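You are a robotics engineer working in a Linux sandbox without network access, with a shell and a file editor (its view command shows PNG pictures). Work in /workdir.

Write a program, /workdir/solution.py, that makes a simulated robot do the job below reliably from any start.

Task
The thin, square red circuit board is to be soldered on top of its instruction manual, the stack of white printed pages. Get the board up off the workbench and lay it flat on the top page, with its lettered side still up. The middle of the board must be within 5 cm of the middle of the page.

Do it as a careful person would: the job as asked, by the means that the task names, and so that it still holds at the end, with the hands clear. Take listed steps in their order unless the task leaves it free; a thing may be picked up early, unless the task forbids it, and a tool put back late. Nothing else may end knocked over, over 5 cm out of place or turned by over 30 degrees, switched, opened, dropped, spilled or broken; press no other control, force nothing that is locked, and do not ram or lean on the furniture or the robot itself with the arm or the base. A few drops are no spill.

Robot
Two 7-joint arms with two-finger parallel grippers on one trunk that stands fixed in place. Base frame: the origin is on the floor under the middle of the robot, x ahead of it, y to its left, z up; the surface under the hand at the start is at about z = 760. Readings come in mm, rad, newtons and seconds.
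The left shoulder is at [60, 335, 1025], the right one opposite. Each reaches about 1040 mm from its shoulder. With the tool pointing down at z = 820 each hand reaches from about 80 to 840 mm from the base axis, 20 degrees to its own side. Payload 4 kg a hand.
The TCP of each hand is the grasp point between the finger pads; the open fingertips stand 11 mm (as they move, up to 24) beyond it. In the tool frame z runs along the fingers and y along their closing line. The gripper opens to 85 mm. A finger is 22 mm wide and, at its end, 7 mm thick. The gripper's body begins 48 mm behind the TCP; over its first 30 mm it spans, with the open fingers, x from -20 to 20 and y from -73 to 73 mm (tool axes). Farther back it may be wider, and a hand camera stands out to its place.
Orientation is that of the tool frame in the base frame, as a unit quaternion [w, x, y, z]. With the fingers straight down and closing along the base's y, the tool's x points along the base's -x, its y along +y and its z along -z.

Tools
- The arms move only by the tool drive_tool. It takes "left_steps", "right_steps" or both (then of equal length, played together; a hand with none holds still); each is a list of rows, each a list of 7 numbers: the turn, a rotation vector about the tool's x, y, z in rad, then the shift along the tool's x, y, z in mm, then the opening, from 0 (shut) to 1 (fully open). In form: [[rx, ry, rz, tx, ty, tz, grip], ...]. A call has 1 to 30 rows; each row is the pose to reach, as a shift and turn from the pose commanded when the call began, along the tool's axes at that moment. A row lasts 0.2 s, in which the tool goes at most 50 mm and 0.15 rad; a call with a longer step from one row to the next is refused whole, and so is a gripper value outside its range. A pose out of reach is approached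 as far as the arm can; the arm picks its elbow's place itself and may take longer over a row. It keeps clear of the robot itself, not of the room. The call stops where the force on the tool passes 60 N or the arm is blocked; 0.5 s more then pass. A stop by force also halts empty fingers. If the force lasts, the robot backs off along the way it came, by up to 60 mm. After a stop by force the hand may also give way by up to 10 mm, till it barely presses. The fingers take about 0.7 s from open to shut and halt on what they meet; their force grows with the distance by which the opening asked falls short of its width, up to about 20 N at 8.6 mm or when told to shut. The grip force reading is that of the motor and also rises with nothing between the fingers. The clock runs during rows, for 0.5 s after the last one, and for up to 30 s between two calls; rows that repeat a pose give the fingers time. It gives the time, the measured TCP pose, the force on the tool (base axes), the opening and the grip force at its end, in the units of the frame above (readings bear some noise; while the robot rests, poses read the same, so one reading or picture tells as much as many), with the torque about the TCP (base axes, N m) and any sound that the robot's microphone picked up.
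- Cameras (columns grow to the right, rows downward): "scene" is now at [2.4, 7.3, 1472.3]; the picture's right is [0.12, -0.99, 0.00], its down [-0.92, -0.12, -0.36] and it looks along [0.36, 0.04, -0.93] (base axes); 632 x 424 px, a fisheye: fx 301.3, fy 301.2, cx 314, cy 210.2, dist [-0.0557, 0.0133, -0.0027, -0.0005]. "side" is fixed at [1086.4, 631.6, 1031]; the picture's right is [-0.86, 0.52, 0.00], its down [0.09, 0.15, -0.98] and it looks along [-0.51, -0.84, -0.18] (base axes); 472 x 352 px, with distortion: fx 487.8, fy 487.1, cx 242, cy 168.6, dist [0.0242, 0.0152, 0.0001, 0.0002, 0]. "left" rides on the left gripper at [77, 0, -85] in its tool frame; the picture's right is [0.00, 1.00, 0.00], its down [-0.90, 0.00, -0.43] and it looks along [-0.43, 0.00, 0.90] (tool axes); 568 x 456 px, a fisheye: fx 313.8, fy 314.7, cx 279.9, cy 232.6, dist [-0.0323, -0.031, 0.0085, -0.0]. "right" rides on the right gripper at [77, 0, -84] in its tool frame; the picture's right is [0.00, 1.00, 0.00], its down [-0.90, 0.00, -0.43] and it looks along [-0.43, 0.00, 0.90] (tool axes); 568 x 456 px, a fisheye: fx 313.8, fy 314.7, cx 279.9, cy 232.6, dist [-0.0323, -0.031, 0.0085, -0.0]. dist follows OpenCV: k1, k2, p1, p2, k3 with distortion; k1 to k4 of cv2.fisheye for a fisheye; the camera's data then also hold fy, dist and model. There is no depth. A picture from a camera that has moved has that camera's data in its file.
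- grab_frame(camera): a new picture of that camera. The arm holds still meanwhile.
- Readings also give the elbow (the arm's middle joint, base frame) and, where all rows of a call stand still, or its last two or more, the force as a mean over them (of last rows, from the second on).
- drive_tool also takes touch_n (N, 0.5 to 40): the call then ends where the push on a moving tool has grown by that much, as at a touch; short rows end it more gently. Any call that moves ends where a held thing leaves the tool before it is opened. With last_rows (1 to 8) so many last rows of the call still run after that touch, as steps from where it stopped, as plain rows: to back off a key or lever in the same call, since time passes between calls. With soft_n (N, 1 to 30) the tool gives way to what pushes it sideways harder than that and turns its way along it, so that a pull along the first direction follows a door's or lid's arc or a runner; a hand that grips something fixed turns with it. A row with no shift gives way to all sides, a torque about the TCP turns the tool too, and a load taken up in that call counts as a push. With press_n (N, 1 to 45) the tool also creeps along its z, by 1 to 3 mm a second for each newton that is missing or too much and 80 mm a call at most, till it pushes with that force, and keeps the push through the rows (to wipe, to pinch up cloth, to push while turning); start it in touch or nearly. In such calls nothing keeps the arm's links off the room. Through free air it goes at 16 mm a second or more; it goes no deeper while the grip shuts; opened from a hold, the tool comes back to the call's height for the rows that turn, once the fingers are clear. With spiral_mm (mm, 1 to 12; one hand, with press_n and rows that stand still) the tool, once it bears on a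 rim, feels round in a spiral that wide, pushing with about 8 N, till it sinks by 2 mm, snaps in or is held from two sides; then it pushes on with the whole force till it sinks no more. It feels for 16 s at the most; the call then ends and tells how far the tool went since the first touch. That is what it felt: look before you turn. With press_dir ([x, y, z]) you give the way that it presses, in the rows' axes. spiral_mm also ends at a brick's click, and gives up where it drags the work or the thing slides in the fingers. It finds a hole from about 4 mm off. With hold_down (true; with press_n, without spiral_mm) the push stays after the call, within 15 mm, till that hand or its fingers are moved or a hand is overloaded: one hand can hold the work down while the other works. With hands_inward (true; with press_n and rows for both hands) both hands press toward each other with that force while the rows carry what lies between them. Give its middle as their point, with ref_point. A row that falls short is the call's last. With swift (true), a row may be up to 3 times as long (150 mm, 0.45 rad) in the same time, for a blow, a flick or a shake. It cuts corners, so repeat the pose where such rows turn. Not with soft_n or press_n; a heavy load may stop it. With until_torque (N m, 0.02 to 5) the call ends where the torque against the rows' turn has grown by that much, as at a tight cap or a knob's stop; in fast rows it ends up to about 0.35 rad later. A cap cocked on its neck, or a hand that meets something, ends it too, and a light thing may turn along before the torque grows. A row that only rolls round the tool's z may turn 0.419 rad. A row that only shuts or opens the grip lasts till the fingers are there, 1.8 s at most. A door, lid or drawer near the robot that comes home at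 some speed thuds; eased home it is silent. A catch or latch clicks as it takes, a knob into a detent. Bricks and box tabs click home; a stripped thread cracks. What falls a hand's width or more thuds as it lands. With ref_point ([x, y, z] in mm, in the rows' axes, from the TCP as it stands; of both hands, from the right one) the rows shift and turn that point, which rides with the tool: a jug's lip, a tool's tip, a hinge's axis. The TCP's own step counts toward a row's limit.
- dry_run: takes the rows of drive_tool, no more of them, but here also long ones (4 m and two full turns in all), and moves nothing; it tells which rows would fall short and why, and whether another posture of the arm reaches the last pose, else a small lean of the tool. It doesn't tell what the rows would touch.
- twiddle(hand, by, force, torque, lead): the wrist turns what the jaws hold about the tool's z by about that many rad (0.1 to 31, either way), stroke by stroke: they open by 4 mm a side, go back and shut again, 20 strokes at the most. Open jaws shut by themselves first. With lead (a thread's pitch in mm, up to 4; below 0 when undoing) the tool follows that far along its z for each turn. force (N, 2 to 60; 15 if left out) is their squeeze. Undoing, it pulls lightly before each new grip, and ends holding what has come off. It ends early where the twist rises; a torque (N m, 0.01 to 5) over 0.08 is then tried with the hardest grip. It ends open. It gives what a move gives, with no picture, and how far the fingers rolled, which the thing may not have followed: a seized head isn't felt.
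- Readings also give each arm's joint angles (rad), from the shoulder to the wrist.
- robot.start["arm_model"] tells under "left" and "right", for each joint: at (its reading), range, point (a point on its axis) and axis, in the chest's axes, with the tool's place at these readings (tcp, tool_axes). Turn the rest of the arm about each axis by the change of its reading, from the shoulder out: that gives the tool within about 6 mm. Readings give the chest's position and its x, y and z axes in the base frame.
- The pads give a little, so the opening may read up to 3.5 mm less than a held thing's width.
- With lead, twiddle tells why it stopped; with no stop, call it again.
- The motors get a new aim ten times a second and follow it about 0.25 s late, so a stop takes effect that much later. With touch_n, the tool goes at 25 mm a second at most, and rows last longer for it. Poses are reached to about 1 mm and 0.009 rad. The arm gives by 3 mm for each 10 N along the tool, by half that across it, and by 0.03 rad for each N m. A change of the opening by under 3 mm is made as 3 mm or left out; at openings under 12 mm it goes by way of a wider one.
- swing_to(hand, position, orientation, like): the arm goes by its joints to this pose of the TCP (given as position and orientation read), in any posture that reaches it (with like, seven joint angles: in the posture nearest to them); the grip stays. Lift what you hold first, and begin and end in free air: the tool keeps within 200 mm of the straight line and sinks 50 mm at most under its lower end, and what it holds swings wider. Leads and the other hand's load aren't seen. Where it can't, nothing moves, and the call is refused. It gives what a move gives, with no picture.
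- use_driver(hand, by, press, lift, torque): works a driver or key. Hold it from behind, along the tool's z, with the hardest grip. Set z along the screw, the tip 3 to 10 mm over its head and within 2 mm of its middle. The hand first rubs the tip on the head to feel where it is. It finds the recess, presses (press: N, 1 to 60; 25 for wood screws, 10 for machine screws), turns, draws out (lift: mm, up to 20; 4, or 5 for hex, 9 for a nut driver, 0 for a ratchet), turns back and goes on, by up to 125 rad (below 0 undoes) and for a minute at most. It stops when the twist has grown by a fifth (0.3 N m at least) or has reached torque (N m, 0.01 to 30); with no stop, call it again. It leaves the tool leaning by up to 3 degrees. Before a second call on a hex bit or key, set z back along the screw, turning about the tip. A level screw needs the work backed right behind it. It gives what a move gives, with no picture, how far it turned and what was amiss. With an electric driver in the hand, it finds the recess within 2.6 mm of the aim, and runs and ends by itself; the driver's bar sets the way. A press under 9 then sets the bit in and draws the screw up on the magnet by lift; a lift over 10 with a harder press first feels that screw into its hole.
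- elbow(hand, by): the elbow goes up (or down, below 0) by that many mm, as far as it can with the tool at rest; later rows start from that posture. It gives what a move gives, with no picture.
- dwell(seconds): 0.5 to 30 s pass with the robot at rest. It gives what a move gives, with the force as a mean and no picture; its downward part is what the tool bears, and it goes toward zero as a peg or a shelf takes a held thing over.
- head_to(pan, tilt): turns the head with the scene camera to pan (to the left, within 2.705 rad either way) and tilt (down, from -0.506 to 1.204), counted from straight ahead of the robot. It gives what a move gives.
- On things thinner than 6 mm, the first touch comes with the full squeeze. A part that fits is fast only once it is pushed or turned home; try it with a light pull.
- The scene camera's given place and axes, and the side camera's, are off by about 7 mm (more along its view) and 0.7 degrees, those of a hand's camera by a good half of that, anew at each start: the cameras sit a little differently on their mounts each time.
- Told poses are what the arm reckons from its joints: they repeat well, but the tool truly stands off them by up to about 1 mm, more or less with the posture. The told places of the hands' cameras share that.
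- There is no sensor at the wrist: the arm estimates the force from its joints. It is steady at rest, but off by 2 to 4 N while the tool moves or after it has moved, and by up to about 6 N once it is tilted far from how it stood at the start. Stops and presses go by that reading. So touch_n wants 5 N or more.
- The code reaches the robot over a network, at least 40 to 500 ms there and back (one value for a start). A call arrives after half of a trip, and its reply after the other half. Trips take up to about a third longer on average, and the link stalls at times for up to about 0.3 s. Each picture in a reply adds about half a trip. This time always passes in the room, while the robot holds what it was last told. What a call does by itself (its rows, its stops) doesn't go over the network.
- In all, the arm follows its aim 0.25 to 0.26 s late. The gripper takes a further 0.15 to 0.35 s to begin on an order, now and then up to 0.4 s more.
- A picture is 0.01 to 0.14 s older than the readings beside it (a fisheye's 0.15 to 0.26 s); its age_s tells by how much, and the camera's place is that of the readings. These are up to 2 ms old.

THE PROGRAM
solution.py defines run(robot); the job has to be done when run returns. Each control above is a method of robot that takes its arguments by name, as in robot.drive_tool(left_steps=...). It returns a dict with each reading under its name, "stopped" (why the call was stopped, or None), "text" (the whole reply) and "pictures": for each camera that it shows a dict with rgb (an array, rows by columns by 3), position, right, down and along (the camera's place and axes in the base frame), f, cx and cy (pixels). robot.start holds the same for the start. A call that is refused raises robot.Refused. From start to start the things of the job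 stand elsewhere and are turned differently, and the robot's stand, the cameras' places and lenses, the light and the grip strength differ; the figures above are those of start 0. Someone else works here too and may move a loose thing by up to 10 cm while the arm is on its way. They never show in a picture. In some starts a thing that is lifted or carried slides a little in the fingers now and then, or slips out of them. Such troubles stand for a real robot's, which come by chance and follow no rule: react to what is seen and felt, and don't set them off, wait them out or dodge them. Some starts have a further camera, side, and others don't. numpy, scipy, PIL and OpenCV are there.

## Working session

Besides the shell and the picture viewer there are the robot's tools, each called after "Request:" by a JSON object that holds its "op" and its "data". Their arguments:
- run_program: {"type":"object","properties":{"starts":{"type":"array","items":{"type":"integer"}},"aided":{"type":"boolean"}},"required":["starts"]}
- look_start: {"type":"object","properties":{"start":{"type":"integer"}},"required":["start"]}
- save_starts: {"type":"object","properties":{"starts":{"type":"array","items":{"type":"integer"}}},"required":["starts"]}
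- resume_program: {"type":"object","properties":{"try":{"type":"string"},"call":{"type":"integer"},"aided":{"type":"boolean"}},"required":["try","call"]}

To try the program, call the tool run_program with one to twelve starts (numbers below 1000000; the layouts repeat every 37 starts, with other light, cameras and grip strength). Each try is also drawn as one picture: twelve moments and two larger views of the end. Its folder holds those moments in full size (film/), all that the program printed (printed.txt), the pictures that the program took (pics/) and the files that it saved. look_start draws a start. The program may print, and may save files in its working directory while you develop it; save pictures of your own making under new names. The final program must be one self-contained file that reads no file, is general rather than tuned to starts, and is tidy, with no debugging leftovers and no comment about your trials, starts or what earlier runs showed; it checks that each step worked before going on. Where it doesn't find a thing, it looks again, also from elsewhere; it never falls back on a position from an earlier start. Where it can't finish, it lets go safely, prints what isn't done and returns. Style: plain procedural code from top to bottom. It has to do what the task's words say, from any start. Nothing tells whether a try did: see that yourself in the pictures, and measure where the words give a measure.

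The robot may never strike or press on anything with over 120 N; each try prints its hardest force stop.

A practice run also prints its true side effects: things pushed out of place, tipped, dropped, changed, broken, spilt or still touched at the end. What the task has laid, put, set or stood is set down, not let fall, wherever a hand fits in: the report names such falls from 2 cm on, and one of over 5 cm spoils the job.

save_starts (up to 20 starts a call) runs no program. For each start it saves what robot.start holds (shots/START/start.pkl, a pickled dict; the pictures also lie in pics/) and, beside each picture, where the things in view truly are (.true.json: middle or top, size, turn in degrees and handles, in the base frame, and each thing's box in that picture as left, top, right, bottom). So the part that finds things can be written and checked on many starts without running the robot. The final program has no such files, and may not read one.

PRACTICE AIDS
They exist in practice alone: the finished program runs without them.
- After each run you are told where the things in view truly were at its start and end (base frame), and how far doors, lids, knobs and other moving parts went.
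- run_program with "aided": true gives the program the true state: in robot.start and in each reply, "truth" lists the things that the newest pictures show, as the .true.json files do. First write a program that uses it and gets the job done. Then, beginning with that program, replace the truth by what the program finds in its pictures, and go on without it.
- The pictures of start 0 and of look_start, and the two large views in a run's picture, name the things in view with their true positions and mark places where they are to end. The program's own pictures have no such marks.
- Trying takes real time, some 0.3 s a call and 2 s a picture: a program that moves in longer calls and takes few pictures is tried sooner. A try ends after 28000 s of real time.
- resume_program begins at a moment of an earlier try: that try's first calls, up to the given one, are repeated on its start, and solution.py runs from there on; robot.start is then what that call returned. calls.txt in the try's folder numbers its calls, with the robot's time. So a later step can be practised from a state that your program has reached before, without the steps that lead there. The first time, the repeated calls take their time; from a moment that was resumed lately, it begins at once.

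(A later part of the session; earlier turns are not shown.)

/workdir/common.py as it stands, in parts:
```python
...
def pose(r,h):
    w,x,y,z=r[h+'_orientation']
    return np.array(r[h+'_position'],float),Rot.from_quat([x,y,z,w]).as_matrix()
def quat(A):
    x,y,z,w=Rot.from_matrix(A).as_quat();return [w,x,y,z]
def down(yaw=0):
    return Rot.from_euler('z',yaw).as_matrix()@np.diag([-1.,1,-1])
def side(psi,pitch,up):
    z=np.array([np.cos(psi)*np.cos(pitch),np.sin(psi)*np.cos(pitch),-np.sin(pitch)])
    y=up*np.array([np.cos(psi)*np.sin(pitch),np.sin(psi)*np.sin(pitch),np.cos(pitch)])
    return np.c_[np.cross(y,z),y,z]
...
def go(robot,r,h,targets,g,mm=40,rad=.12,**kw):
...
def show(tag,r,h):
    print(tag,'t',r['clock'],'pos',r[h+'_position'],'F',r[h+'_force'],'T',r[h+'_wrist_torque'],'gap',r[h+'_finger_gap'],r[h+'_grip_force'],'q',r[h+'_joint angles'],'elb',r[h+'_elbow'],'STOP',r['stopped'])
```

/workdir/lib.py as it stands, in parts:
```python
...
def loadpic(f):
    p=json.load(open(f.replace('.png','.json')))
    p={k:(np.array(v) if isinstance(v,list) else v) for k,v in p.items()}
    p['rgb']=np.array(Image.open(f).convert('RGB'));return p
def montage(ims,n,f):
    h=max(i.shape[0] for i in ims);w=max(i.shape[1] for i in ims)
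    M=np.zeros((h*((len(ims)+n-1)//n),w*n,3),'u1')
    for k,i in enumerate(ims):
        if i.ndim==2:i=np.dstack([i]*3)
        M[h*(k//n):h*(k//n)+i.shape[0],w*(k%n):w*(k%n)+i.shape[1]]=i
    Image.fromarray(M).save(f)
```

```bash
cd /workdir; head -60 runs/004_start0/printed.txt | cut -c1-900; ls runs/004_start0/pics
```

```text
dict_keys(['stopped', 'text', 'clock', 'left_position', 'left_orientation', 'left_force', 'left_wrist_torque', 'left_finger_gap', 'left_grip_force', 'left_joint angles', 'left_elbow', 'right_position', 'right_orientation', 'right_force', 'right_wrist_torque', 'right_finger_gap', 'right_grip_force', 'right_joint angles', 'right_elbow', 'chest position', 'chest axes', 'head pan, tilt', 'truth', 'pictures'])
   truth heater board [495.0, -97.0, 761.0] -145.0 0
   truth stack of printed pages [795.0, 40.0, 762.0] -178.0 0
hover t 4.2 pos [495.3, -96.7, 919.3] F [-2.1, 0.8, 0.1] T [0.01, -0.27, 0.07] gap 40.5 0.1 q [0.166, 0.618, -0.532, 1.515, 0.337, 1.105, 1.408] elb [299.1, -296.1, 1370.1] STOP None
   truth heater board [495.0, -97.0, 761.0] -145.0 0
low t 6.0 pos [505.0, -96.3, 798.1] F [-2.1, 1.1, 0.2] T [-0.19, -0.29, 0.19] gap 40.5 0.1 q [0.208, 0.803, -0.45, 1.62, 0.44, 0.824, 1.337] elb [355.2, -273.9, 1319.1] STOP None
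   truth heater board [495.0, -146.0, 761.0] -146.0 0
touch t 9.3 pos [505.8, -96.4, 782.4] F [-2.0, 2.4, 1.9] T [-0.38, -0.15, 0.12] gap 40.5 0.4 q [0.215, 0.829, -0.438, 1.627, 0.456, 0.789, 1.328] elb [362.1, -270.1, 1311.1] STOP stopped in row 11 (right hand): the force on the tool changed by as much as was asked; the commanded pose now lies on the row's line, as far along as the tool got
clock: 9.3
left_position: [525.2, 139.8, 1005.1]
left_orientation: [0.0, 0.0, 1.0, 0.0]
left_force: [-1.7, -0.2, 2.0]
left_wrist_torque: [0.09, -0.24, 0.0]
left_finger_gap: 85.3
left_grip_force: 0.0
left_joint angles: [-0.03, 0.599, -0.742, 1.321, 0.4, 1.37, 2.44]
left_elbow: [293.2, 344.0, 1374.9]
right_position: [505.8, -96.4, 782.4]
right_orientation: [0.0, 0.462, 0.887, 0.0]
right_force: [-2.0, 2.4, 1.9]
right_wrist_torque: [-0.38, -0.15, 0.12]
right_finger_gap: 40.5
right_grip_force: 0.4
right_joint angles: [0.215, 0.829, -0.438, 1.627, 0.456, 0.789, 1.328]
right_elbow: [362.1, -270.1, 1311.1]
right joints allow a turn about the tool's z of: [5.585, -2.269]
chest position: [0.1, 0.1, 1025.0]
chest axes: [[1.0, 0.0, 0.0], [0.0, 1.0, 0.0], [0.0, 0.0, 1.0]]
head pan, tilt: [0.0, 0.949]
stopped in row 11 (right hand): the force on the tool changed by as much as was asked; the commanded pose now lies on the row's line, as far along as the tool got
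dw t 10.4 pos [506.0, -96.5, 782.5] F [-1.9, 2.3, 1.5] T [-0.38, -0.17, 0.12] gap 40.5 0.2 q [0.215, 0.829, -0.438, 1.627, 0.456, 0.789, 1.328] elb [362.1, -270.1, 1311.1] STOP None
drag t 14.5 pos [385.7, -306.9, 781.5] F [-1.1, 8.3, 11.5] T [-0.1, -0.08, 0.06] gap 42.8 2.8 q [-0.326, 0.607, -0.511, 2.244, 0.693, 0.428, 1.784] elb [283.0, -412.0, 1371.9] STOP None
clock: 14.5
left_position: [525.1, 140.1, 1005.2]
left_orientation: [0.0, 0.0, 1.0, 0.0]
left_force: [-2.3, 0.0, 1.8]
left_wrist_torque: [-0.03, -0.19, 0.02]
left_finger_gap: 85.3
left_grip_force: 0.1
left_joint angles: [-0.03, 0.599, -0.742, 1.321, 0.4, 1.37, 2.44]
left_elbow: [293.2, 344.0, 1374.9]
right_position: [385.7, -306.9, 781.5]
right_orientation: [0.004, 0.3, 0.954, 0.01]
right_force: [-1.1, 8.3, 11.5]
right_wrist_torque: [-0.1, -0.08, 0.06]
right_finger_gap: 42.8
right_grip_force: 2.8
right_joint angles: [-0.326, 0.607, -0.511, 2.244, 0.693, 0.428, 1.784]
right_elbow: [283.0, -412.0, 1371.9]
right joints allow a turn about the tool's z of: [6.283, -1.745]
chest position: [-0.1, 0.3, 1025.0]
chest axes: [[1.0, 0.0, 0.0002], [0.0, 1.0, -0.0002], [-0.0002, 0.0002, 1.0]]
head pan, tilt: [0.0, 0.949]
want [ 390 -360  761] 55.0
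   truth heater board [511.0, -231.0, 761.0] -127.0 0
up t 16.2 pos [383.2, -309.6, 818.5] F [-2.4, 0.8, 1.2] T [-0.04, -0.18, 0.13] gap 40.5 0.1 q [-0.415, 0.525, -0.632, 2.213, 0.588, 0.562, 1.869] elb [247.0, -419.8, 1391.1] STOP stopped in row 3 (right hand): the held thing left the tool; the commanded pose is now the measured one
   truth heater board [511.0, -231.0, 761.0] -127.0 0
swing t 27.2 pos [438.0, -309.4, 901.8] F [-3.3, 1.0, 2.6] T [-0.26, 0.53, -0.51] gap 40.5 0.1 q [-1.302, 1.258, -0.565, 2.238, -1.166, 0.963, -1.539] elb [160.0, -717.0, 1158.0] STOP None
pre t 28.8 pos [438.6, -308.3, 824.5] F [-2.7, 1.2, 2.1] T [-0.2, 0.24, -0.35] gap 40.5 0.2 q [-1.265, 1.419, -0.485, 2.142, -1.131, 0.925, -1.452] elb [179.0, -727.9, 1090.8] STOP stopped in row 4 (right hand): the force on the tool passed its limit at 65 N (the readings are from after the stop); the commanded pose is now the measured one
   truth heater board [511.0, -231.0, 761.0] -127.0 0
000_left.json
000_left.png
000_right.json
000_right.png
000_scene.json
000_scene.png
000_side.json
000_side.png
002_scene.json
002_scene.png
003_scene.json
003_scene.png
005_right.json
005_right.png
007_right.json
007_right.png
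013_right.json
013_right.png
015_right.json
015_right.png
019_scene.json
019_scene.png
020_right.json
020_right.png
023_scene.json
023_scene.png
024_right.json
024_right.png
026_scene.json
026_scene.png
028_scene.json
028_scene.png
030_scene.json
030_scene.png
031_side.json
031_side.png
033_scene.json
033_scene.png
```

View /workdir/runs/004_start0/film.png

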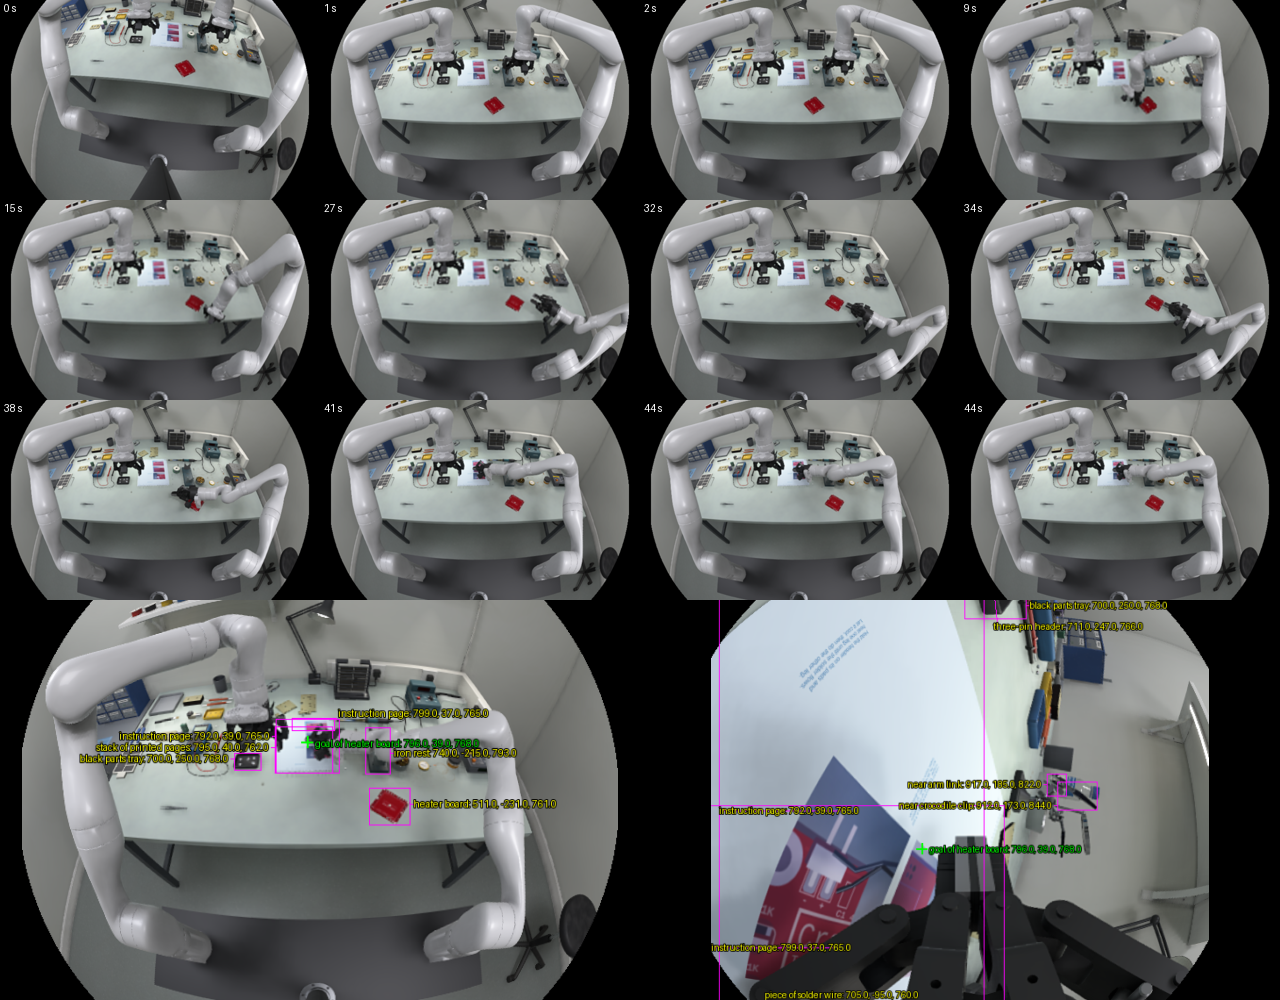

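```bash
cd /workdir; cat common.py > solution.py; cat >> solution.py <<'E'
def tip(gap): return np.sqrt(57.5**2-(gap/2-5.65)**2)-33
def tr(robot,name,cam='scene'):
    r=robot.grab_frame(camera=cam)
    for t in r['truth']:
        if t['name']==name:
            print('   truth',name,t['centre'],t['yaw'],t['tilt'],t['foot_top_z']);return np.array(t['centre'],float),np.radians(t['yaw'])
def Rz(a): return Rot.from_euler('z',a).as_matrix()
def run(robot):
    r=robot.head_to(pan=0,tilt=0.95)
    B,yaw=tr(robot,'heater board'); Pg,_=tr(robot,'stack of printed pages')
    edge=378
    h,s=('left',1) if B[1]>0 else ('right',-1)
    o='left' if h=='right' else 'right'
    psi=np.radians(-55*s)
    turn=(psi-yaw+np.pi/4)%(np.pi/2)-np.pi/4
    y0=s*np.radians(35)-turn
    g=40/85.3
    r=go(robot,r,o,[([620,-s*230,1030],down(-s*np.radians(60)))],1);show('obs',r,o)
    r=go(robot,r,h,[([B[0],B[1],920],down(y0))],g);show('hover',r,h)
    B,yaw=tr(robot,'heater board',h)
    for k in range(3):
        r=go(robot,r,h,[([B[0]+10,B[1],760+tip(40)+15],down(y0))],g);show('low',r,h)
        B2,yaw=tr(robot,'heater board',h)
        if np.linalg.norm(B2-B)<3:break
        B=B2
    turn=(psi-yaw+np.pi/4)%(np.pi/2)-np.pi/4
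    p,a=pose(r,h)
    r=go(robot,r,h,[(p-[0,0,25],a)],g,mm=2,touch_n=6);show('touch',r,h)
    p,a=pose(r,h)
    r=go(robot,r,h,[(p,a)]*5,g,press_n=10);show('press',r,h)
    p,a=pose(r,h)
    T=np.array([edge+12,s*360,761])
    off=Rz(turn)@(p-B)
    r=go(robot,r,h,[(np.r_[(T+off)[:2],p[2]],Rz(turn)@a)],g,mm=15,press_n=10);show('drag',r,h)
    print('want',T,np.degrees(psi),T+off)
    B,yaw=tr(robot,'heater board',h)
    p,a=pose(r,h)
    r=go(robot,r,h,[(p+[0,0,10],a)],g,mm=3);show('up',r,h)
    r=go(robot,r,h,[(p+[0,0,130],a)],g);show('up',r,h)
    B,yaw=tr(robot,'heater board',h)
    if np.linalg.norm(B-T)>6: return
    psi=psi+(yaw-psi+np.pi/4)%(np.pi/2)-np.pi/4
    A=side(psi,0,-s);z=A[:,2];lat=A[:,0]
    G=np.r_[B[:2],762]+lat*15-z*(50-26+tip(0))
    r=robot.swing_to(hand=h,position=list(G-60*z+[0,0,140]),orientation=quat(A),like=[-1.7,1.12,-0.14,2.09,-0.63,1.45,-1.63]);show('swing',r,h)
    r=go(robot,r,h,[(G-60*z,A)],g);show('pre',r,h)
    if r['stopped']:return
    tr(robot,'heater board');robot.grab_frame(camera=h)
    r=go(robot,r,h,[(G,A)],g,mm=5,touch_n=6);show('in',r,h);print(G)
    if r['stopped']:return
    robot.grab_frame(camera=h)
    r=go(robot,r,h,[(G,A)],0);show('shut',r,h)
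    r=go(robot,r,h,[(G,A)],0);show('shut',r,h)
    tr(robot,'heater board');robot.grab_frame(camera=h)
    L=50+24+tip(0)
    F=G+z*L
    def at(F,psi,pi):
        A=side(psi,np.radians(pi),-s);return F-A[:,2]*L,A
    F2=F+[0,0,15]
    r=go(robot,r,h,[at(F2,psi,0)]+[at(F2+[1.5*k,0,0],psi-s*np.radians(15)*k/25,k) for k in range(3,26,2)],0,mm=8);show('tilt',r,h)
    if r['stopped']:return
    tr(robot,'heater board')
    V=np.array([Pg[0]-230,Pg[1]+s*60,780])
    r=go(robot,r,h,[at(V,np.radians(-70*s),25)],0,mm=20);show('via',r,h)
    if r['stopped']:return
    tr(robot,'heater board');robot.grab_frame(camera=o)
    A=side(psi,0,-s)
    F=np.r_[Pg[:2],780]+50*z+15*lat
    r=go(robot,r,h,[at(F,psi,25)],0,mm=20);show('over',r,h)
    if r['stopped']:return
    tr(robot,'heater board');robot.grab_frame(camera=o)
    robot.grab_frame(camera='side')
    F[2]=767.5
    r=go(robot,r,h,[at(F,psi,25)],0,mm=2,touch_n=6);show('down',r,h)
    tr(robot,'heater board')
E
```

```text
(no output)
```

Request:
{"op": "run_program", "data": {"starts": [0], "aided": true}}

```text
start 0: the program ran to its end; ended at 57 s after 36 calls; force stops 0; side effects: heater board is still touched; heater board doesn't lie flat; picture: runs/005_start0/film.png
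truly, at the start (base frame, mm): heater board middle [495.0, -97.0, 761.0], turned -145.0 degrees; stack of printed pages middle [795.0, 40.0, 762.0], turned -178.0 degrees; three-pin header middle [689.0, 225.0, 766.0], turned 31.0 degrees; two-pin header middle [714.0, 225.0, 766.0], turned -90.0 degrees; black parts tray middle [700.0, 250.0, 768.0], turned -90.0 degrees; two-pin header middle [686.0, 273.0, 766.0], turned -43.0 degrees; three-pin header middle [711.0, 247.0, 766.0], turned -6.0 degrees; brass wool tip cleaner middle [685.0, -295.0, 781.0], turned -90.0 degrees; two-pin header middle [711.0, 276.0, 766.0], turned -80.0 degrees; piece of solder wire middle [705.0, -95.0, 760.0], turned -2.0 degrees; iron rest middle [740.0, -215.0, 793.0], turned -90.0 degrees; solder wick reel middle [683.0, -406.0, 764.0], turned -80.0 degrees; instruction page middle [792.0, 39.0, 765.0], its own corners [[927.0, 152.0, 765.0], [648.0, 141.0, 765.0], [657.0, -75.0, 765.0], [936.0, -64.0, 765.0]], 100% lying open; instruction page middle [799.0, 37.0, 765.0], its own corners [[935.0, 150.0, 765.0], [655.0, 140.0, 765.0], [663.0, -75.0, 765.0], [942.0, -66.0, 765.0]], 100% lying open; solder reel middle [771.0, -141.0, 774.0], turned -168.0 degrees; black test lead middle [680.0, 408.0, 766.0]
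truly, at the end (base frame, mm): heater board middle [797.0, 45.0, 789.0], turned -126.0 degrees; stack of printed pages middle [795.0, 40.0, 762.0], turned -178.0 degrees; instruction page middle [792.0, 39.0, 765.0], its own corners [[927.0, 152.0, 765.0], [648.0, 141.0, 765.0], [657.0, -75.0, 765.0], [936.0, -64.0, 765.0]], 100% lying open; instruction page middle [799.0, 37.0, 765.0], its own corners [[935.0, 150.0, 765.0], [655.0, 140.0, 765.0], [663.0, -75.0, 765.0], [942.0, -66.0, 765.0]], 100% lying open; piece of solder wire middle [705.0, -95.0, 760.0], turned -2.0 degrees; solder reel middle [771.0, -141.0, 774.0], turned -168.0 degrees; two-pin header middle [714.0, 225.0, 766.0], turned -90.0 degrees; near crocodile clip middle [912.0, 173.0, 844.0], turned to -0.0 degrees (shut -70.0, open 70.0); near clip jaw middle [916.0, 169.0, 855.0], turned to -0.0 degrees (shut 0.0, open 22.0); three-pin header middle [689.0, 225.0, 766.0], turned 31.0 degrees; near arm link middle [917.0, 185.0, 822.0], turned to -0.0 degrees (shut -60.0, open 60.0); iron rest middle [740.0, -215.0, 793.0], turned -90.0 degrees; three-pin header middle [711.0, 247.0, 766.0], turned -6.0 degrees; scrap of plastic wrapper middle [945.0, 162.0, 762.0], turned -70.0 degrees; black parts tray middle [700.0, 250.0, 768.0], turned -90.0 degrees; plywood end plate middle [1004.0, 36.0, 767.0], turned 180.0 degrees
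truly, parts that move: near clip jaw turns from 0 (shut) to 22 (open) degrees: -0 at the start, -0 to -0 on the way, -0 at the end; near crocodile clip turns from -70 (shut) to 70 (open) degrees: -0 at the start, -0 to -0 on the way, -0 at the end; near arm link turns from -60 (shut) to 60 (open) degrees: -0 at the start, -0 to -0 on the way, -0 at the end; hot plate switch slides from 0 (shut) to 12 (open) mm: 0 at the start, 0 to 0 on the way, 0 at the end
 1.5, -3.0] T [-0.14, -0.2, 0.0] gap 40.5 0.0 q [-0.492, 0.62, -0.562, 2.178, 0.667, 0.517, 1.948] elb [270.0, -450.1, 1369.0] STOP None
up t 21.1 pos [403.2, -355.4, 914.3] F [-0.8, 1.5, -0.9] T [-0.21, -0.03, 0.07] gap 40.5 0.0 q [-0.735, 0.382, -0.848, 2.014, 0.361, 0.897, 2.22] elb [167.9, -437.9, 1417.1] STOP None
   truth heater board [392.0, -359.0, 761.0] -126.0 0 [760.0, 762.0]
swing t 33.5 pos [316.3, -438.4, 902.6] F [-2.6, 0.4, 2.5] T [-0.23, 0.35, -0.29] gap 40.5 0.2 q [-1.527, 1.115, -0.213, 2.065, -0.756, 1.414, -1.689] elb [71.1, -707.0, 1210.9] STOP None
pre t 35.0 pos [316.9, -436.1, 761.0] F [-1.9, 1.4, 2.5] T [-0.35, 0.3, -0.08] gap 40.5 0.1 q [-1.51, 1.487, -0.169, 1.845, -0.724, 1.328, -1.578] elb [80.0, -749.0, 1060.9] STOP None
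   truth heater board [392.0, -359.0, 761.0] -126.0 0 [760.0, 762.0]
in t 38.7 pos [351.0, -389.1, 761.7] F [-2.9, 0.1, 0.4] T [-0.02, 0.14, -0.2] gap 40.5 0.1 q [-1.436, 1.51, -0.23, 1.948, -0.824, 1.189, -1.503] elb [111.0, -747.1, 1051.8] STOP None
[ 351.52 -389.2   762.  ]
shut t 40.4 pos [351.9, -389.2, 761.6] F [-3.3, 0.0, 0.6] T [-0.07, 0.21, -0.27] gap 1.5 13.5 q [-1.435, 1.508, -0.23, 1.948, -0.826, 1.189, -1.504] elb [111.0, -747.1, 1051.8] STOP None
shut t 41.3 pos [351.1, -389.1, 763.3] F [-2.4, 0.3, -0.1] T [-0.14, 0.13, -0.17] gap 1.5 14.0 q [-1.45, 1.51, -0.239, 1.957, -0.822, 1.175, -1.504] elb [105.0, -748.1, 1052.0] STOP None
   truth heater board [391.0, -359.0, 763.0] -126.0 0 [762.0, 764.0]
tilt t 45.7 pos [415.7, -392.8, 818.3] F [0.2, 1.5, 1.0] T [-0.37, 0.06, -0.15] gap 1.5 14.4 q [-1.087, 1.014, -0.26, 1.946, -0.815, 1.084, -1.901] elb [221.0, -648.0, 1248.2] STOP None
   truth heater board [445.0, -358.0, 798.0] -110.0 25 [776.0, 820.0]
via t 50.0 pos [534.6, -104.0, 821.3] F [-2.5, 2.3, 1.4] T [-0.34, -0.06, -0.2] gap 1.5 13.8 q [-0.578, 1.14, -0.688, 2.049, -1.655, 0.52, -1.571] elb [375.0, -542.9, 1204.0] STOP None
   truth heater board [563.0, -68.0, 801.0] -110.0 25 [779.0, 823.0]
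over t 53.9 pos [760.3, 15.9, 821.5] F [-2.1, 0.0, 2.1] T [-0.28, 0.18, -0.01] gap 1.5 13.6 q [-0.15, 1.248, -0.696, 1.445, -2.072, 0.318, -1.637] elb [452.2, -396.1, 1162.2] STOP None
   truth heater board [798.0, 43.0, 801.0] -126.0 25 [780.0, 823.0]
down t 56.9 pos [760.0, 18.0, 809.3] F [-2.8, -0.9, 1.4] T [0.05, 0.04, -0.03] gap 1.5 13.3 q [-0.148, 1.276, -0.698, 1.429, -2.047, 0.319, -1.639] elb [455.9, -396.0, 1151.0] STOP None
   truth heater board [797.0, 45.0, 789.0] -126.0 25 [767.0, 811.0]
```

```bash
cd /workdir; d=$(ls -d runs/* | tail -1); cat $d/printed.txt | cut -c1-400; ls $d/pics | grep png; cat $d/calls.txt | cut -c1-100
```

```text
   truth heater board [495.0, -97.0, 761.0] -145.0 0 [760.0, 762.0]
   truth stack of printed pages [795.0, 40.0, 762.0] -178.0 0 [760.0, 765.0]
obs t 4.4 pos [619.7, 229.6, 1030.1] F [-1.9, 1.1, 2.0] T [-0.09, -0.3, 0.06] gap 85.3 0.0 q [-0.023, 0.698, -0.459, 0.963, 0.29, 1.541, 1.742] elb [327.8, 342.0, 1349.1] STOP None
hover t 6.8 pos [495.0, -96.4, 920.0] F [-1.9, -0.5, -0.2] T [-0.05, -0.18, 0.1] gap 40.5 0.1 q [0.164, 0.614, -0.534, 1.518, 0.339, 1.101, 1.414] elb [298.2, -297.1, 1369.8] STOP None
   truth heater board [495.0, -97.0, 761.0] -145.0 0 [760.0, 762.0]
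low t 8.5 pos [505.1, -96.8, 798.1] F [-2.7, 3.1, 0.5] T [-0.47, -0.25, 0.06] gap 40.5 0.0 q [0.206, 0.799, -0.45, 1.627, 0.44, 0.813, 1.333] elb [353.8, -275.0, 1320.1] STOP None
   truth heater board [495.0, -97.0, 761.0] -145.0 0 [760.0, 762.0]
touch t 11.6 pos [505.7, -96.7, 784.0] F [-2.7, 1.3, 1.4] T [-0.23, -0.26, 0.1] gap 40.5 0.5 q [0.213, 0.824, -0.438, 1.632, 0.454, 0.784, 1.323] elb [361.0, -271.0, 1313.0] STOP stopped in row 10 (right hand): the force on the tool changed by as much as was asked; the commanded pose now lies on the row's line, as far along as the tool got
press t 13.3 pos [506.3, -96.4, 783.4] F [-2.8, -0.2, 9.6] T [-0.32, -0.12, 0.11] gap 41.2 1.1 q [0.215, 0.824, -0.436, 1.63, 0.456, 0.784, 1.321] elb [361.0, -270.0, 1311.9] STOP None
drag t 17.8 pos [402.8, -354.5, 783.3] F [-0.2, 4.2, 8.6] T [-0.01, -0.12, 0.1] gap 41.6 2.4 q [-0.478, 0.634, -0.545, 2.178, 0.679, 0.497, 1.93] elb [276.0, -449.2, 1365.9] STOP None
want [ 390 -360  761] 55.0 [ 400.41 -355.57  783.4 ]
   truth heater board [394.0, -357.0, 761.0] -125.0 0 [760.0, 762.0]
up t 19.6 pos [400.1, -355.8, 788.8] F [-2.0, 1.5, -3.0] T [-0.14, -0.2, 0.0] gap 40.5 0.0 q [-0.492, 0.62, -0.562, 2.178, 0.667, 0.517, 1.948] elb [270.0, -450.1, 1369.0] STOP None
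up t 21.1 pos [403.2, -355.4, 914.3] F [-0.8, 1.5, -0.9] T [-0.21, -0.03, 0.07] gap 40.5 0.0 q [-0.735, 0.382, -0.848, 2.014, 0.361, 0.897, 2.22] elb [167.9, -437.9, 1417.1] STOP None
   truth heater board [392.0, -359.0, 761.0] -126.0 0 [760.0, 762.0]
swing t 33.5 pos [316.3, -438.4, 902.6] F [-2.6, 0.4, 2.5] T [-0.23, 0.35, -0.29] gap 40.5 0.2 q [-1.527, 1.115, -0.213, 2.065, -0.756, 1.414, -1.689] elb [71.1, -707.0, 1210.9] STOP None
pre t 35.0 pos [316.9, -436.1, 761.0] F [-1.9, 1.4, 2.5] T [-0.35, 0.3, -0.08] gap 40.5 0.1 q [-1.51, 1.487, -0.169, 1.845, -0.724, 1.328, -1.578] elb [80.0, -749.0, 1060.9] STOP None
   truth heater board [392.0, -359.0, 761.0] -126.0 0 [760.0, 762.0]
in t 38.7 pos [351.0, -389.1, 761.7] F [-2.9, 0.1, 0.4] T [-0.02, 0.14, -0.2] gap 40.5 0.1 q [-1.436, 1.51, -0.23, 1.948, -0.824, 1.189, -1.503] elb [111.0, -747.1, 1051.8] STOP None
[ 351.52 -389.2   762.  ]
shut t 40.4 pos [351.9, -389.2, 761.6] F [-3.3, 0.0, 0.6] T [-0.07, 0.21, -0.27] gap 1.5 13.5 q [-1.435, 1.508, -0.23, 1.948, -0.826, 1.189, -1.504] elb [111.0, -747.1, 1051.8] STOP None
shut t 41.3 pos [351.1, -389.1, 763.3] F [-2.4, 0.3, -0.1] T [-0.14, 0.13, -0.17] gap 1.5 14.0 q [-1.45, 1.51, -0.239, 1.957, -0.822, 1.175, -1.504] elb [105.0, -748.1, 1052.0] STOP None
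   truth heater board [391.0, -359.0, 763.0] -126.0 0 [762.0, 764.0]
tilt t 45.7 pos [415.7, -392.8, 818.3] F [0.2, 1.5, 1.0] T [-0.37, 0.06, -0.15] gap 1.5 14.4 q [-1.087, 1.014, -0.26, 1.946, -0.815, 1.084, -1.901] elb [221.0, -648.0, 1248.2] STOP None
   truth heater board [445.0, -358.0, 798.0] -110.0 25 [776.0, 820.0]
via t 50.0 pos [534.6, -104.0, 821.3] F [-2.5, 2.3, 1.4] T [-0.34, -0.06, -0.2] gap 1.5 13.8 q [-0.578, 1.14, -0.688, 2.049, -1.655, 0.52, -1.571] elb [375.0, -542.9, 1204.0] STOP None
   truth heater board [563.0, -68.0, 801.0] -110.0 25 [779.0, 823.0]
over t 53.9 pos [760.3, 15.9, 821.5] F [-2.1, 0.0, 2.1] T [-0.28, 0.18, -0.01] gap 1.5 13.6 q [-0.15, 1.248, -0.696, 1.445, -2.072, 0.318, -1.637] elb [452.2, -396.1, 1162.2] STOP None
   truth heater board [798.0, 43.0, 801.0] -126.0 25 [780.0, 823.0]
down t 56.9 pos [760.0, 18.0, 809.3] F [-2.8, -0.9, 1.4] T [0.05, 0.04, -0.03] gap 1.5 13.3 q [-0.148, 1.276, -0.698, 1.429, -2.047, 0.319, -1.639] elb [455.9, -396.0, 1151.0] STOP None
   truth heater board [797.0, 45.0, 789.0] -126.0 25 [767.0, 811.0]
000_left.png
000_right.png
000_scene.png
000_side.png
002_scene.png
003_scene.png
006_right.png
009_right.png
014_right.png
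018_right.png
022_scene.png
023_right.png
025_right.png
029_scene.png
030_right.png
032_scene.png
034_scene.png
035_left.png
037_scene.png
038_left.png
039_side.png
041_scene.png
1 1.3 s head_to
2 1.5 s grab_frame
3 1.8 s grab_frame
4 4.4 s drive_tool
5 6.8 s drive_tool
6 7.0 s grab_frame
7 8.5 s drive_tool
8 8.8 s grab_frame
9 11.6 s drive_tool
10 13.3 s drive_tool
11 17.8 s drive_tool
12 18.0 s grab_frame
13 19.6 s drive_tool
14 21.1 s drive_tool
15 21.3 s grab_frame
16 33.5 s swing_to
17 35.0 s drive_tool
18 35.2 s grab_frame
19 35.5 s grab_frame
20 38.7 s drive_tool
21 38.9 s grab_frame
22 40.4 s drive_tool
23 41.3 s drive_tool
24 41.5 s grab_frame
25 41.9 s grab_frame
26 45.7 s drive_tool
27 45.9 s grab_frame
28 50.0 s drive_tool
29 50.2 s grab_frame
30 50.5 s grab_frame
31 53.9 s drive_tool
32 54.1 s grab_frame
33 54.4 s grab_frame
34 54.7 s grab_frame
35 56.9 s drive_tool
36 57.1 s grab_frame
```

```bash
cd /workdir; python3 -c "
from lib import *
d='runs/005_start0/pics/'
montage([loadpic(d+f+'.png')['rgb'] for f in '006_right 009_right 014_right 018_right 025_right 030_right 029_scene 032_scene 035_left 037_scene 038_left 039_side'.split()],3,'t.png')"
```

```text
(no output)
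```

View /workdir/t.png

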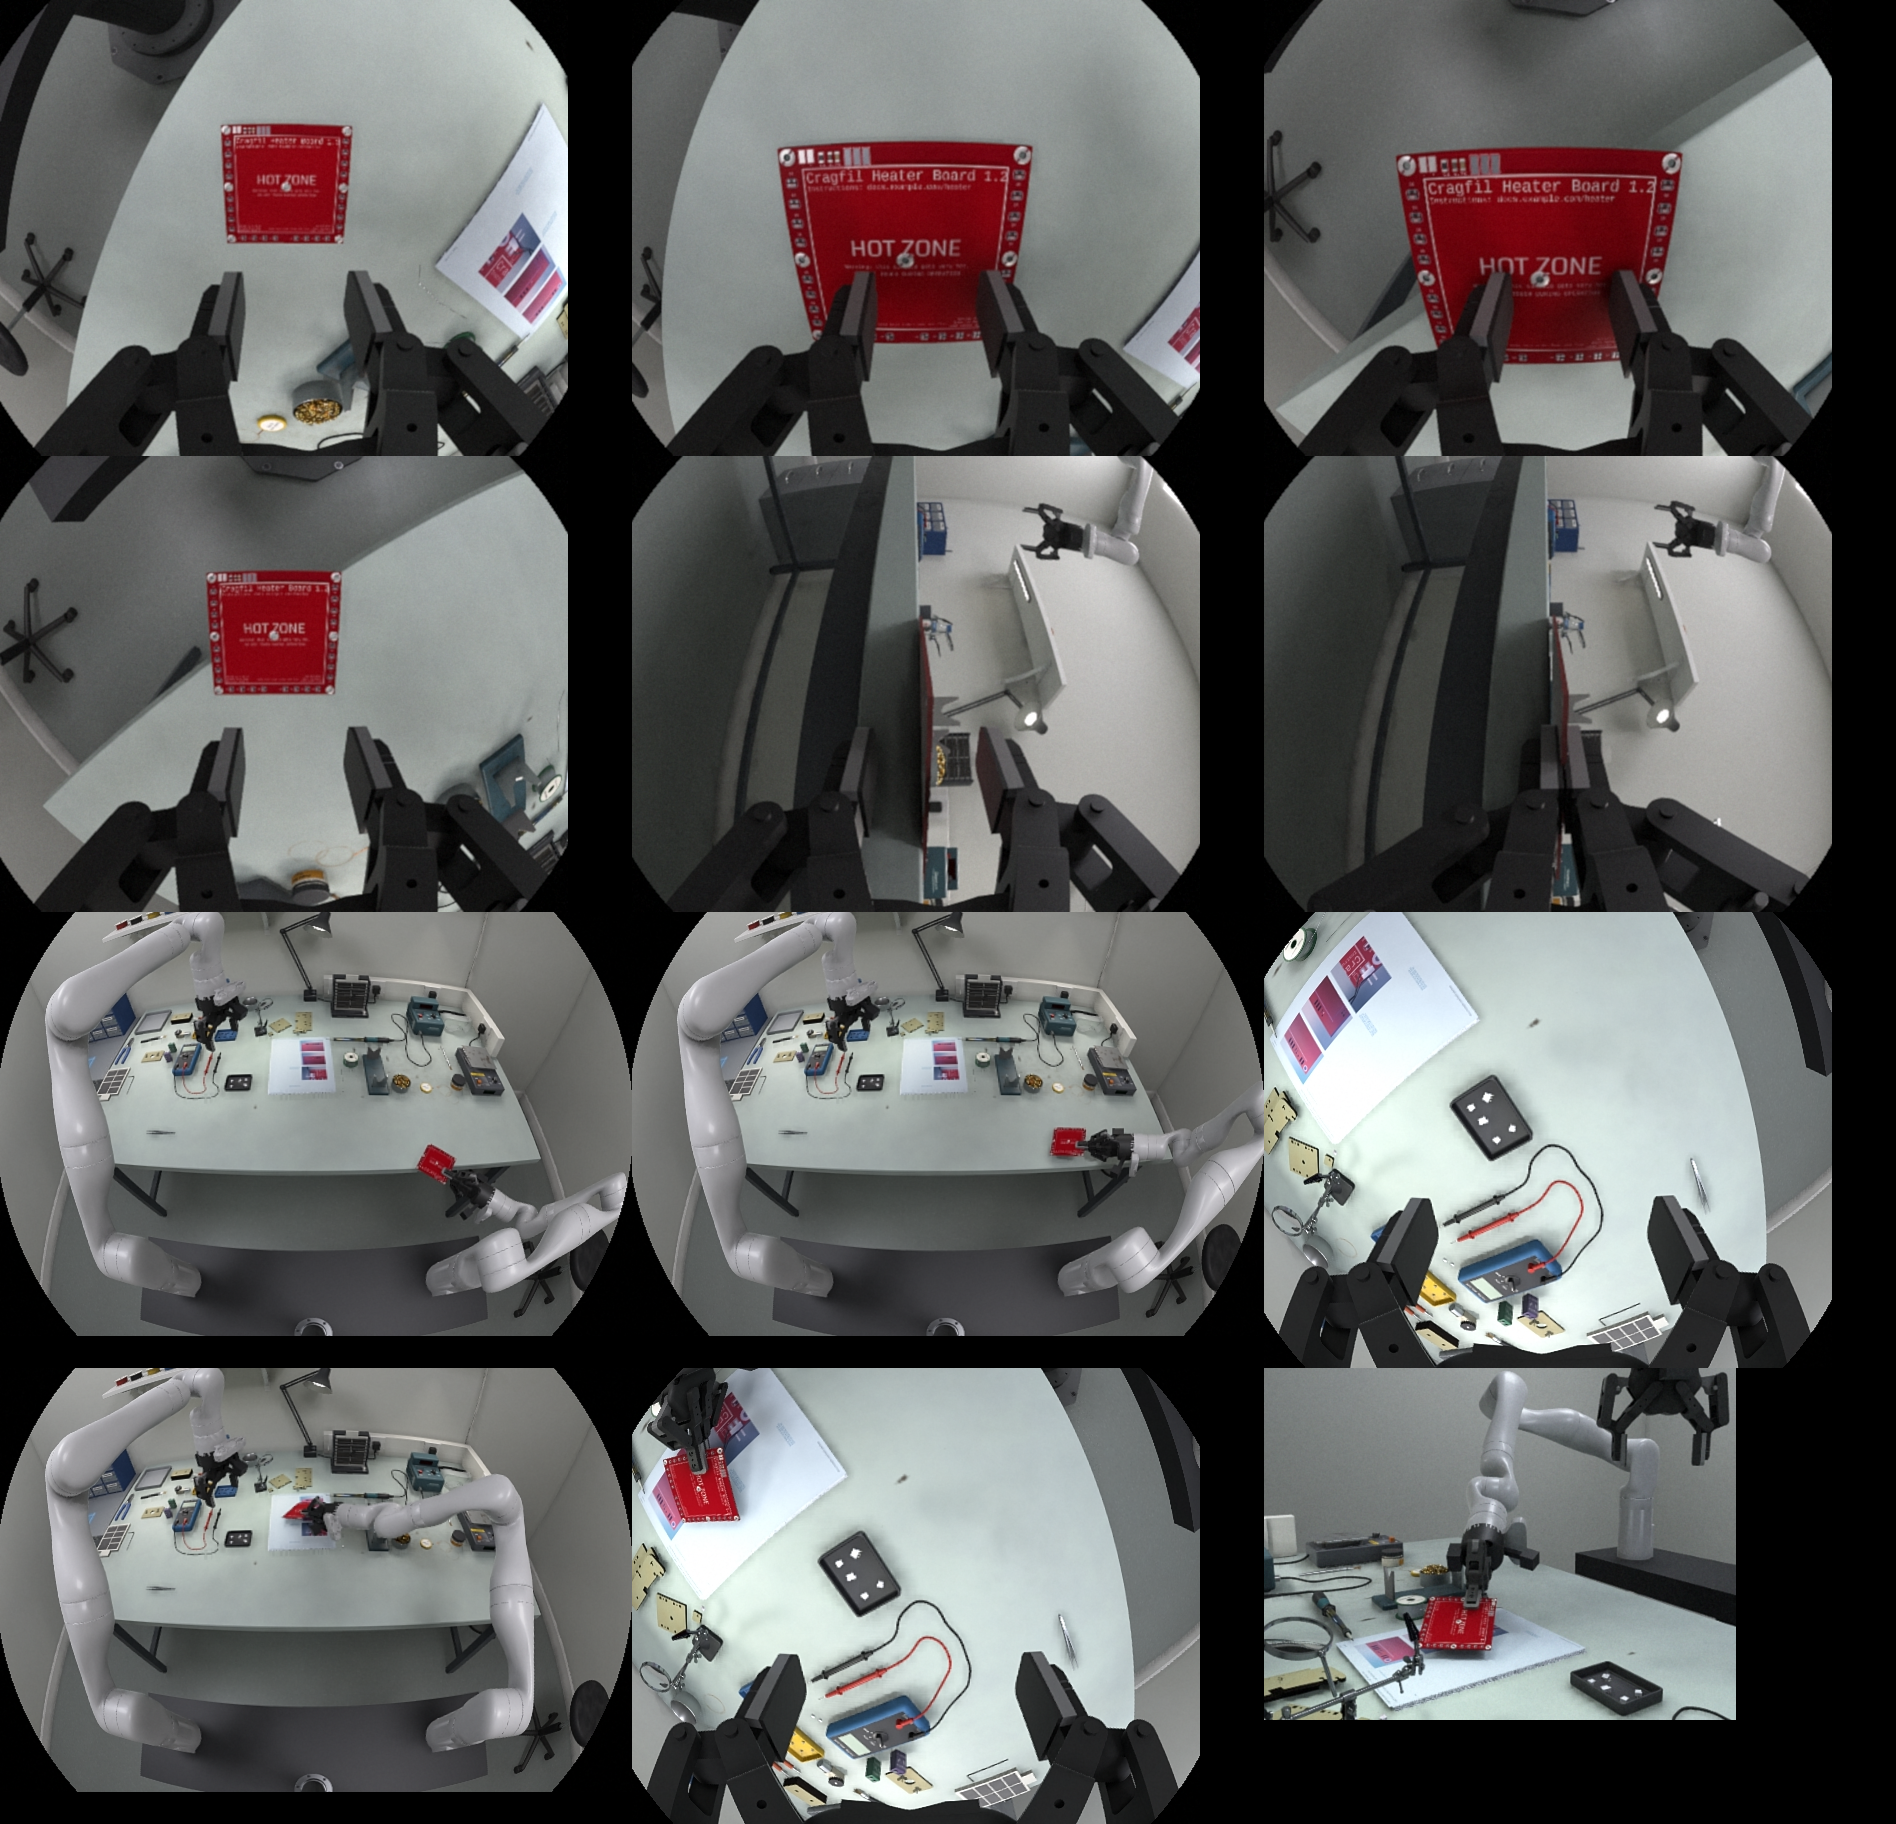

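```bash
cd /workdir; cat common.py > solution.py; cat >> solution.py <<'E'
def tip(gap): return np.sqrt(57.5**2-(gap/2-5.65)**2)-33
def tr(robot,name,cam='scene'):
    r=robot.grab_frame(camera=cam)
    for t in r['truth']:
        if t['name']==name:
            print('   truth',name,t['centre'],t['yaw'],t['tilt'],t['foot_top_z']);return np.array(t['centre'],float),np.radians(t['yaw'])
def run(robot):
    h,s='right',-1
    r=robot.dwell(seconds=0.5)
    p,a=pose(r,h)
    psi=np.arctan2(a[1,2],a[0,2]);u=np.array([np.cos(psi),np.sin(psi),0]);up=np.array([0,0,1.])
    F=p+a[:,2]*(74+tip(0));F[2]=765
    gap=26;g=gap/85.3
    def at(back,height,pi):
        A=side(psi,np.radians(pi),-s)
        T=F-u*back+up*height
        return T-A[:,2]*tip(gap)+A[:,1]*(-s)*gap/2,A
    r=go(robot,r,h,[(p,a)],g);show('open',r,h)
    tr(robot,'heater board','side')
    for b,hh,pi in ((80,14,35),(88,8,45),(95,8,45),(102,8,45),(125,8,45),(135,60,45)):
        r=go(robot,r,h,[at(b,hh,pi)],g,mm=3,rad=.03);show('step',r,h);print(at(b,hh,pi)[0])
        tr(robot,'heater board','side')
    tr(robot,'heater board','scene')
E
```

```text
(no output)
```

Request:
{"op": "resume_program", "data": {"try": "005_start0", "call": 36, "aided": true}}

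```text
start 0: the program ran to its end; ended at 75 s after 16 calls; force stops 0; side effects: none; picture: runs/006_start0/film.png
truly, at the start (base frame, mm): heater board middle [495.0, -97.0, 761.0], turned -145.0 degrees; stack of printed pages middle [795.0, 40.0, 762.0], turned -178.0 degrees; three-pin header middle [689.0, 225.0, 766.0], turned 31.0 degrees; two-pin header middle [714.0, 225.0, 766.0], turned -90.0 degrees; black parts tray middle [700.0, 250.0, 768.0], turned -90.0 degrees; two-pin header middle [686.0, 273.0, 766.0], turned -43.0 degrees; three-pin header middle [711.0, 247.0, 766.0], turned -6.0 degrees; brass wool tip cleaner middle [685.0, -295.0, 781.0], turned -90.0 degrees; two-pin header middle [711.0, 276.0, 766.0], turned -80.0 degrees; piece of solder wire middle [705.0, -95.0, 760.0], turned -2.0 degrees; iron rest middle [740.0, -215.0, 793.0], turned -90.0 degrees; solder wick reel middle [683.0, -406.0, 764.0], turned -80.0 degrees; instruction page middle [792.0, 39.0, 765.0], its own corners [[927.0, 152.0, 765.0], [648.0, 141.0, 765.0], [657.0, -75.0, 765.0], [936.0, -64.0, 765.0]], 100% lying open; instruction page middle [799.0, 37.0, 765.0], its own corners [[935.0, 150.0, 765.0], [655.0, 140.0, 765.0], [663.0, -75.0, 765.0], [942.0, -66.0, 765.0]], 100% lying open; solder reel middle [771.0, -141.0, 774.0], turned -168.0 degrees; black test lead middle [680.0, 408.0, 766.0]
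truly, at the end (base frame, mm): heater board middle [801.0, 51.0, 766.0], turned -127.0 degrees; stack of printed pages middle [795.0, 40.0, 762.0], turned -178.0 degrees; piece of solder wire middle [705.0, -95.0, 760.0], turned -2.0 degrees; instruction page middle [794.0, 42.0, 765.0], its own corners [[931.0, 154.0, 765.0], [651.0, 146.0, 765.0], [657.0, -70.0, 765.0], [937.0, -62.0, 765.0]], 100% lying open; instruction page middle [801.0, 41.0, 765.0], its own corners [[938.0, 152.0, 765.0], [659.0, 146.0, 765.0], [663.0, -70.0, 765.0], [943.0, -64.0, 765.0]], 100% lying open; solder reel middle [771.0, -141.0, 774.0], turned -168.0 degrees; iron rest middle [740.0, -215.0, 793.0], turned -90.0 degrees; two-pin header middle [714.0, 225.0, 766.0], turned -90.0 degrees; three-pin header middle [689.0, 225.0, 766.0], turned 31.0 degrees; near clip jaw middle [916.0, 169.0, 855.0], turned to -0.0 degrees (shut 0.0, open 22.0); near crocodile clip middle [912.0, 173.0, 844.0], turned to -0.0 degrees (shut -70.0, open 70.0); two-pin header middle [686.0, 273.0, 766.0], turned -43.0 degrees; black parts tray middle [700.0, 250.0, 768.0], turned -90.0 degrees; three-pin header middle [711.0, 247.0, 766.0], turned -6.0 degrees; brass wool tip cleaner middle [685.0, -295.0, 781.0], turned -90.0 degrees; two-pin header middle [711.0, 276.0, 766.0], turned -80.0 degrees
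truly, parts that move: near clip jaw turns from 0 (shut) to 22 (open) degrees: -0 at the start, -0 to -0 on the way, -0 at the end; near crocodile clip turns from -70 (shut) to 70 (open) degrees: -0 at the start, -0 to -0 on the way, -0 at the end; near arm link turns from -60 (shut) to 60 (open) degrees: -0 at the start, -0 to -0 on the way, -0 at the end; hot plate switch slides from 0 (shut) to 12 (open) mm: 0 at the start, 0 to 0 on the way, 0 at the end
open t 59.7 pos [759.9, 17.8, 809.5] F [-2.8, -0.9, 1.7] T [0.05, 0.02, -0.02] gap 26.0 0.4 q [-0.148, 1.276, -0.7, 1.429, -2.047, 0.319, -1.641] elb [456.1, -396.1, 1151.1] STOP None
   truth heater board [796.0, 43.0, 782.0] -126.0 19 [765.0, 799.0]
step t 61.9 pos [758.1, 14.3, 803.5] F [-2.6, -0.7, 1.6] T [-0.14, 0.05, -0.03] gap 26.0 0.4 q [-0.185, 1.299, -0.911, 1.37, -1.862, -0.068, -1.751] elb [455.1, -411.8, 1143.1] STOP None
[758.08  15.28 803.43]
   truth heater board [797.0, 45.0, 778.0] -126.0 13 [765.0, 790.0]
step t 64.1 pos [755.7, 12.6, 799.3] F [-3.8, -0.5, 1.0] T [0.08, -0.13, -0.22] gap 26.0 0.4 q [-0.169, 1.333, -1.073, 1.264, -1.96, -0.405, -1.59] elb [460.0, -407.0, 1129.0] STOP None
[755.98  12.38 799.18]
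   truth heater board [801.0, 51.0, 766.0] -127.0 0 [765.0, 767.0]
step t 65.7 pos [751.7, 6.6, 799.1] F [-2.9, 0.8, 0.0] T [-0.07, -0.14, -0.28] gap 26.0 0.1 q [-0.183, 1.325, -1.066, 1.288, -1.957, -0.393, -1.599] elb [457.8, -412.9, 1132.0] STOP None
[751.88   6.71 799.18]
   truth heater board [801.0, 51.0, 766.0] -127.0 0 [765.0, 767.0]
step t 67.4 pos [748.0, 1.1, 799.3] F [-2.6, -0.1, -1.6] T [0.25, -0.22, -0.14] gap 26.0 0.1 q [-0.195, 1.316, -1.059, 1.312, -1.951, -0.382, -1.611] elb [456.2, -418.0, 1135.9] STOP None
[747.78   1.03 799.18]
   truth heater board [801.0, 51.0, 766.0] -127.0 0 [765.0, 767.0]
step t 70.0 pos [734.5, -16.9, 799.0] F [-2.6, 0.8, 0.8] T [-0.17, 0.08, -0.23] gap 26.0 0.1 q [-0.232, 1.274, -1.014, 1.396, -1.923, -0.323, -1.676] elb [448.0, -430.1, 1153.0] STOP None
[734.31 -17.61 799.18]
   truth heater board [801.0, 51.0, 766.0] -127.0 0 [765.0, 767.0]
step t 74.5 pos [728.2, -25.4, 851.7] F [0.4, -0.5, -1.8] T [0.32, 0.01, 0.17] gap 26.0 0.0 q [-0.278, 1.208, -1.105, 1.417, -1.993, -0.422, -1.618] elb [434.0, -446.0, 1179.8] STOP None
[728.45 -25.71 851.18]
   truth heater board [801.0, 51.0, 766.0] -127.0 0 [765.0, 767.0]
   truth heater board [801.0, 51.0, 766.0] -127.0 0 [765.0, 767.0]
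```

```bash
cd /workdir; d=$(ls -d runs/* | tail -1); cat $d/printed.txt | cut -c1-400; python3 -c "
from lib import *
montage([cv2.resize(loadpic(f)['rgb'][120:,100:380],None,fx=1.6,fy=1.6) for f in sorted(glob.glob('$d/pics/*side.png'))[-8:]],4,'t.png')"
```

```text
open t 59.7 pos [759.9, 17.8, 809.5] F [-2.8, -0.9, 1.7] T [0.05, 0.02, -0.02] gap 26.0 0.4 q [-0.148, 1.276, -0.7, 1.429, -2.047, 0.319, -1.641] elb [456.1, -396.1, 1151.1] STOP None
   truth heater board [796.0, 43.0, 782.0] -126.0 19 [765.0, 799.0]
step t 61.9 pos [758.1, 14.3, 803.5] F [-2.6, -0.7, 1.6] T [-0.14, 0.05, -0.03] gap 26.0 0.4 q [-0.185, 1.299, -0.911, 1.37, -1.862, -0.068, -1.751] elb [455.1, -411.8, 1143.1] STOP None
[758.08  15.28 803.43]
   truth heater board [797.0, 45.0, 778.0] -126.0 13 [765.0, 790.0]
step t 64.1 pos [755.7, 12.6, 799.3] F [-3.8, -0.5, 1.0] T [0.08, -0.13, -0.22] gap 26.0 0.4 q [-0.169, 1.333, -1.073, 1.264, -1.96, -0.405, -1.59] elb [460.0, -407.0, 1129.0] STOP None
[755.98  12.38 799.18]
   truth heater board [801.0, 51.0, 766.0] -127.0 0 [765.0, 767.0]
step t 65.7 pos [751.7, 6.6, 799.1] F [-2.9, 0.8, 0.0] T [-0.07, -0.14, -0.28] gap 26.0 0.1 q [-0.183, 1.325, -1.066, 1.288, -1.957, -0.393, -1.599] elb [457.8, -412.9, 1132.0] STOP None
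[751.88   6.71 799.18]
   truth heater board [801.0, 51.0, 766.0] -127.0 0 [765.0, 767.0]
step t 67.4 pos [748.0, 1.1, 799.3] F [-2.6, -0.1, -1.6] T [0.25, -0.22, -0.14] gap 26.0 0.1 q [-0.195, 1.316, -1.059, 1.312, -1.951, -0.382, -1.611] elb [456.2, -418.0, 1135.9] STOP None
[747.78   1.03 799.18]
   truth heater board [801.0, 51.0, 766.0] -127.0 0 [765.0, 767.0]
step t 70.0 pos [734.5, -16.9, 799.0] F [-2.6, 0.8, 0.8] T [-0.17, 0.08, -0.23] gap 26.0 0.1 q [-0.232, 1.274, -1.014, 1.396, -1.923, -0.323, -1.676] elb [448.0, -430.1, 1153.0] STOP None
[734.31 -17.61 799.18]
   truth heater board [801.0, 51.0, 766.0] -127.0 0 [765.0, 767.0]
step t 74.5 pos [728.2, -25.4, 851.7] F [0.4, -0.5, -1.8] T [0.32, 0.01, 0.17] gap 26.0 0.0 q [-0.278, 1.208, -1.105, 1.417, -1.993, -0.422, -1.618] elb [434.0, -446.0, 1179.8] STOP None
[728.45 -25.71 851.18]
   truth heater board [801.0, 51.0, 766.0] -127.0 0 [765.0, 767.0]
   truth heater board [801.0, 51.0, 766.0] -127.0 0 [765.0, 767.0]
```

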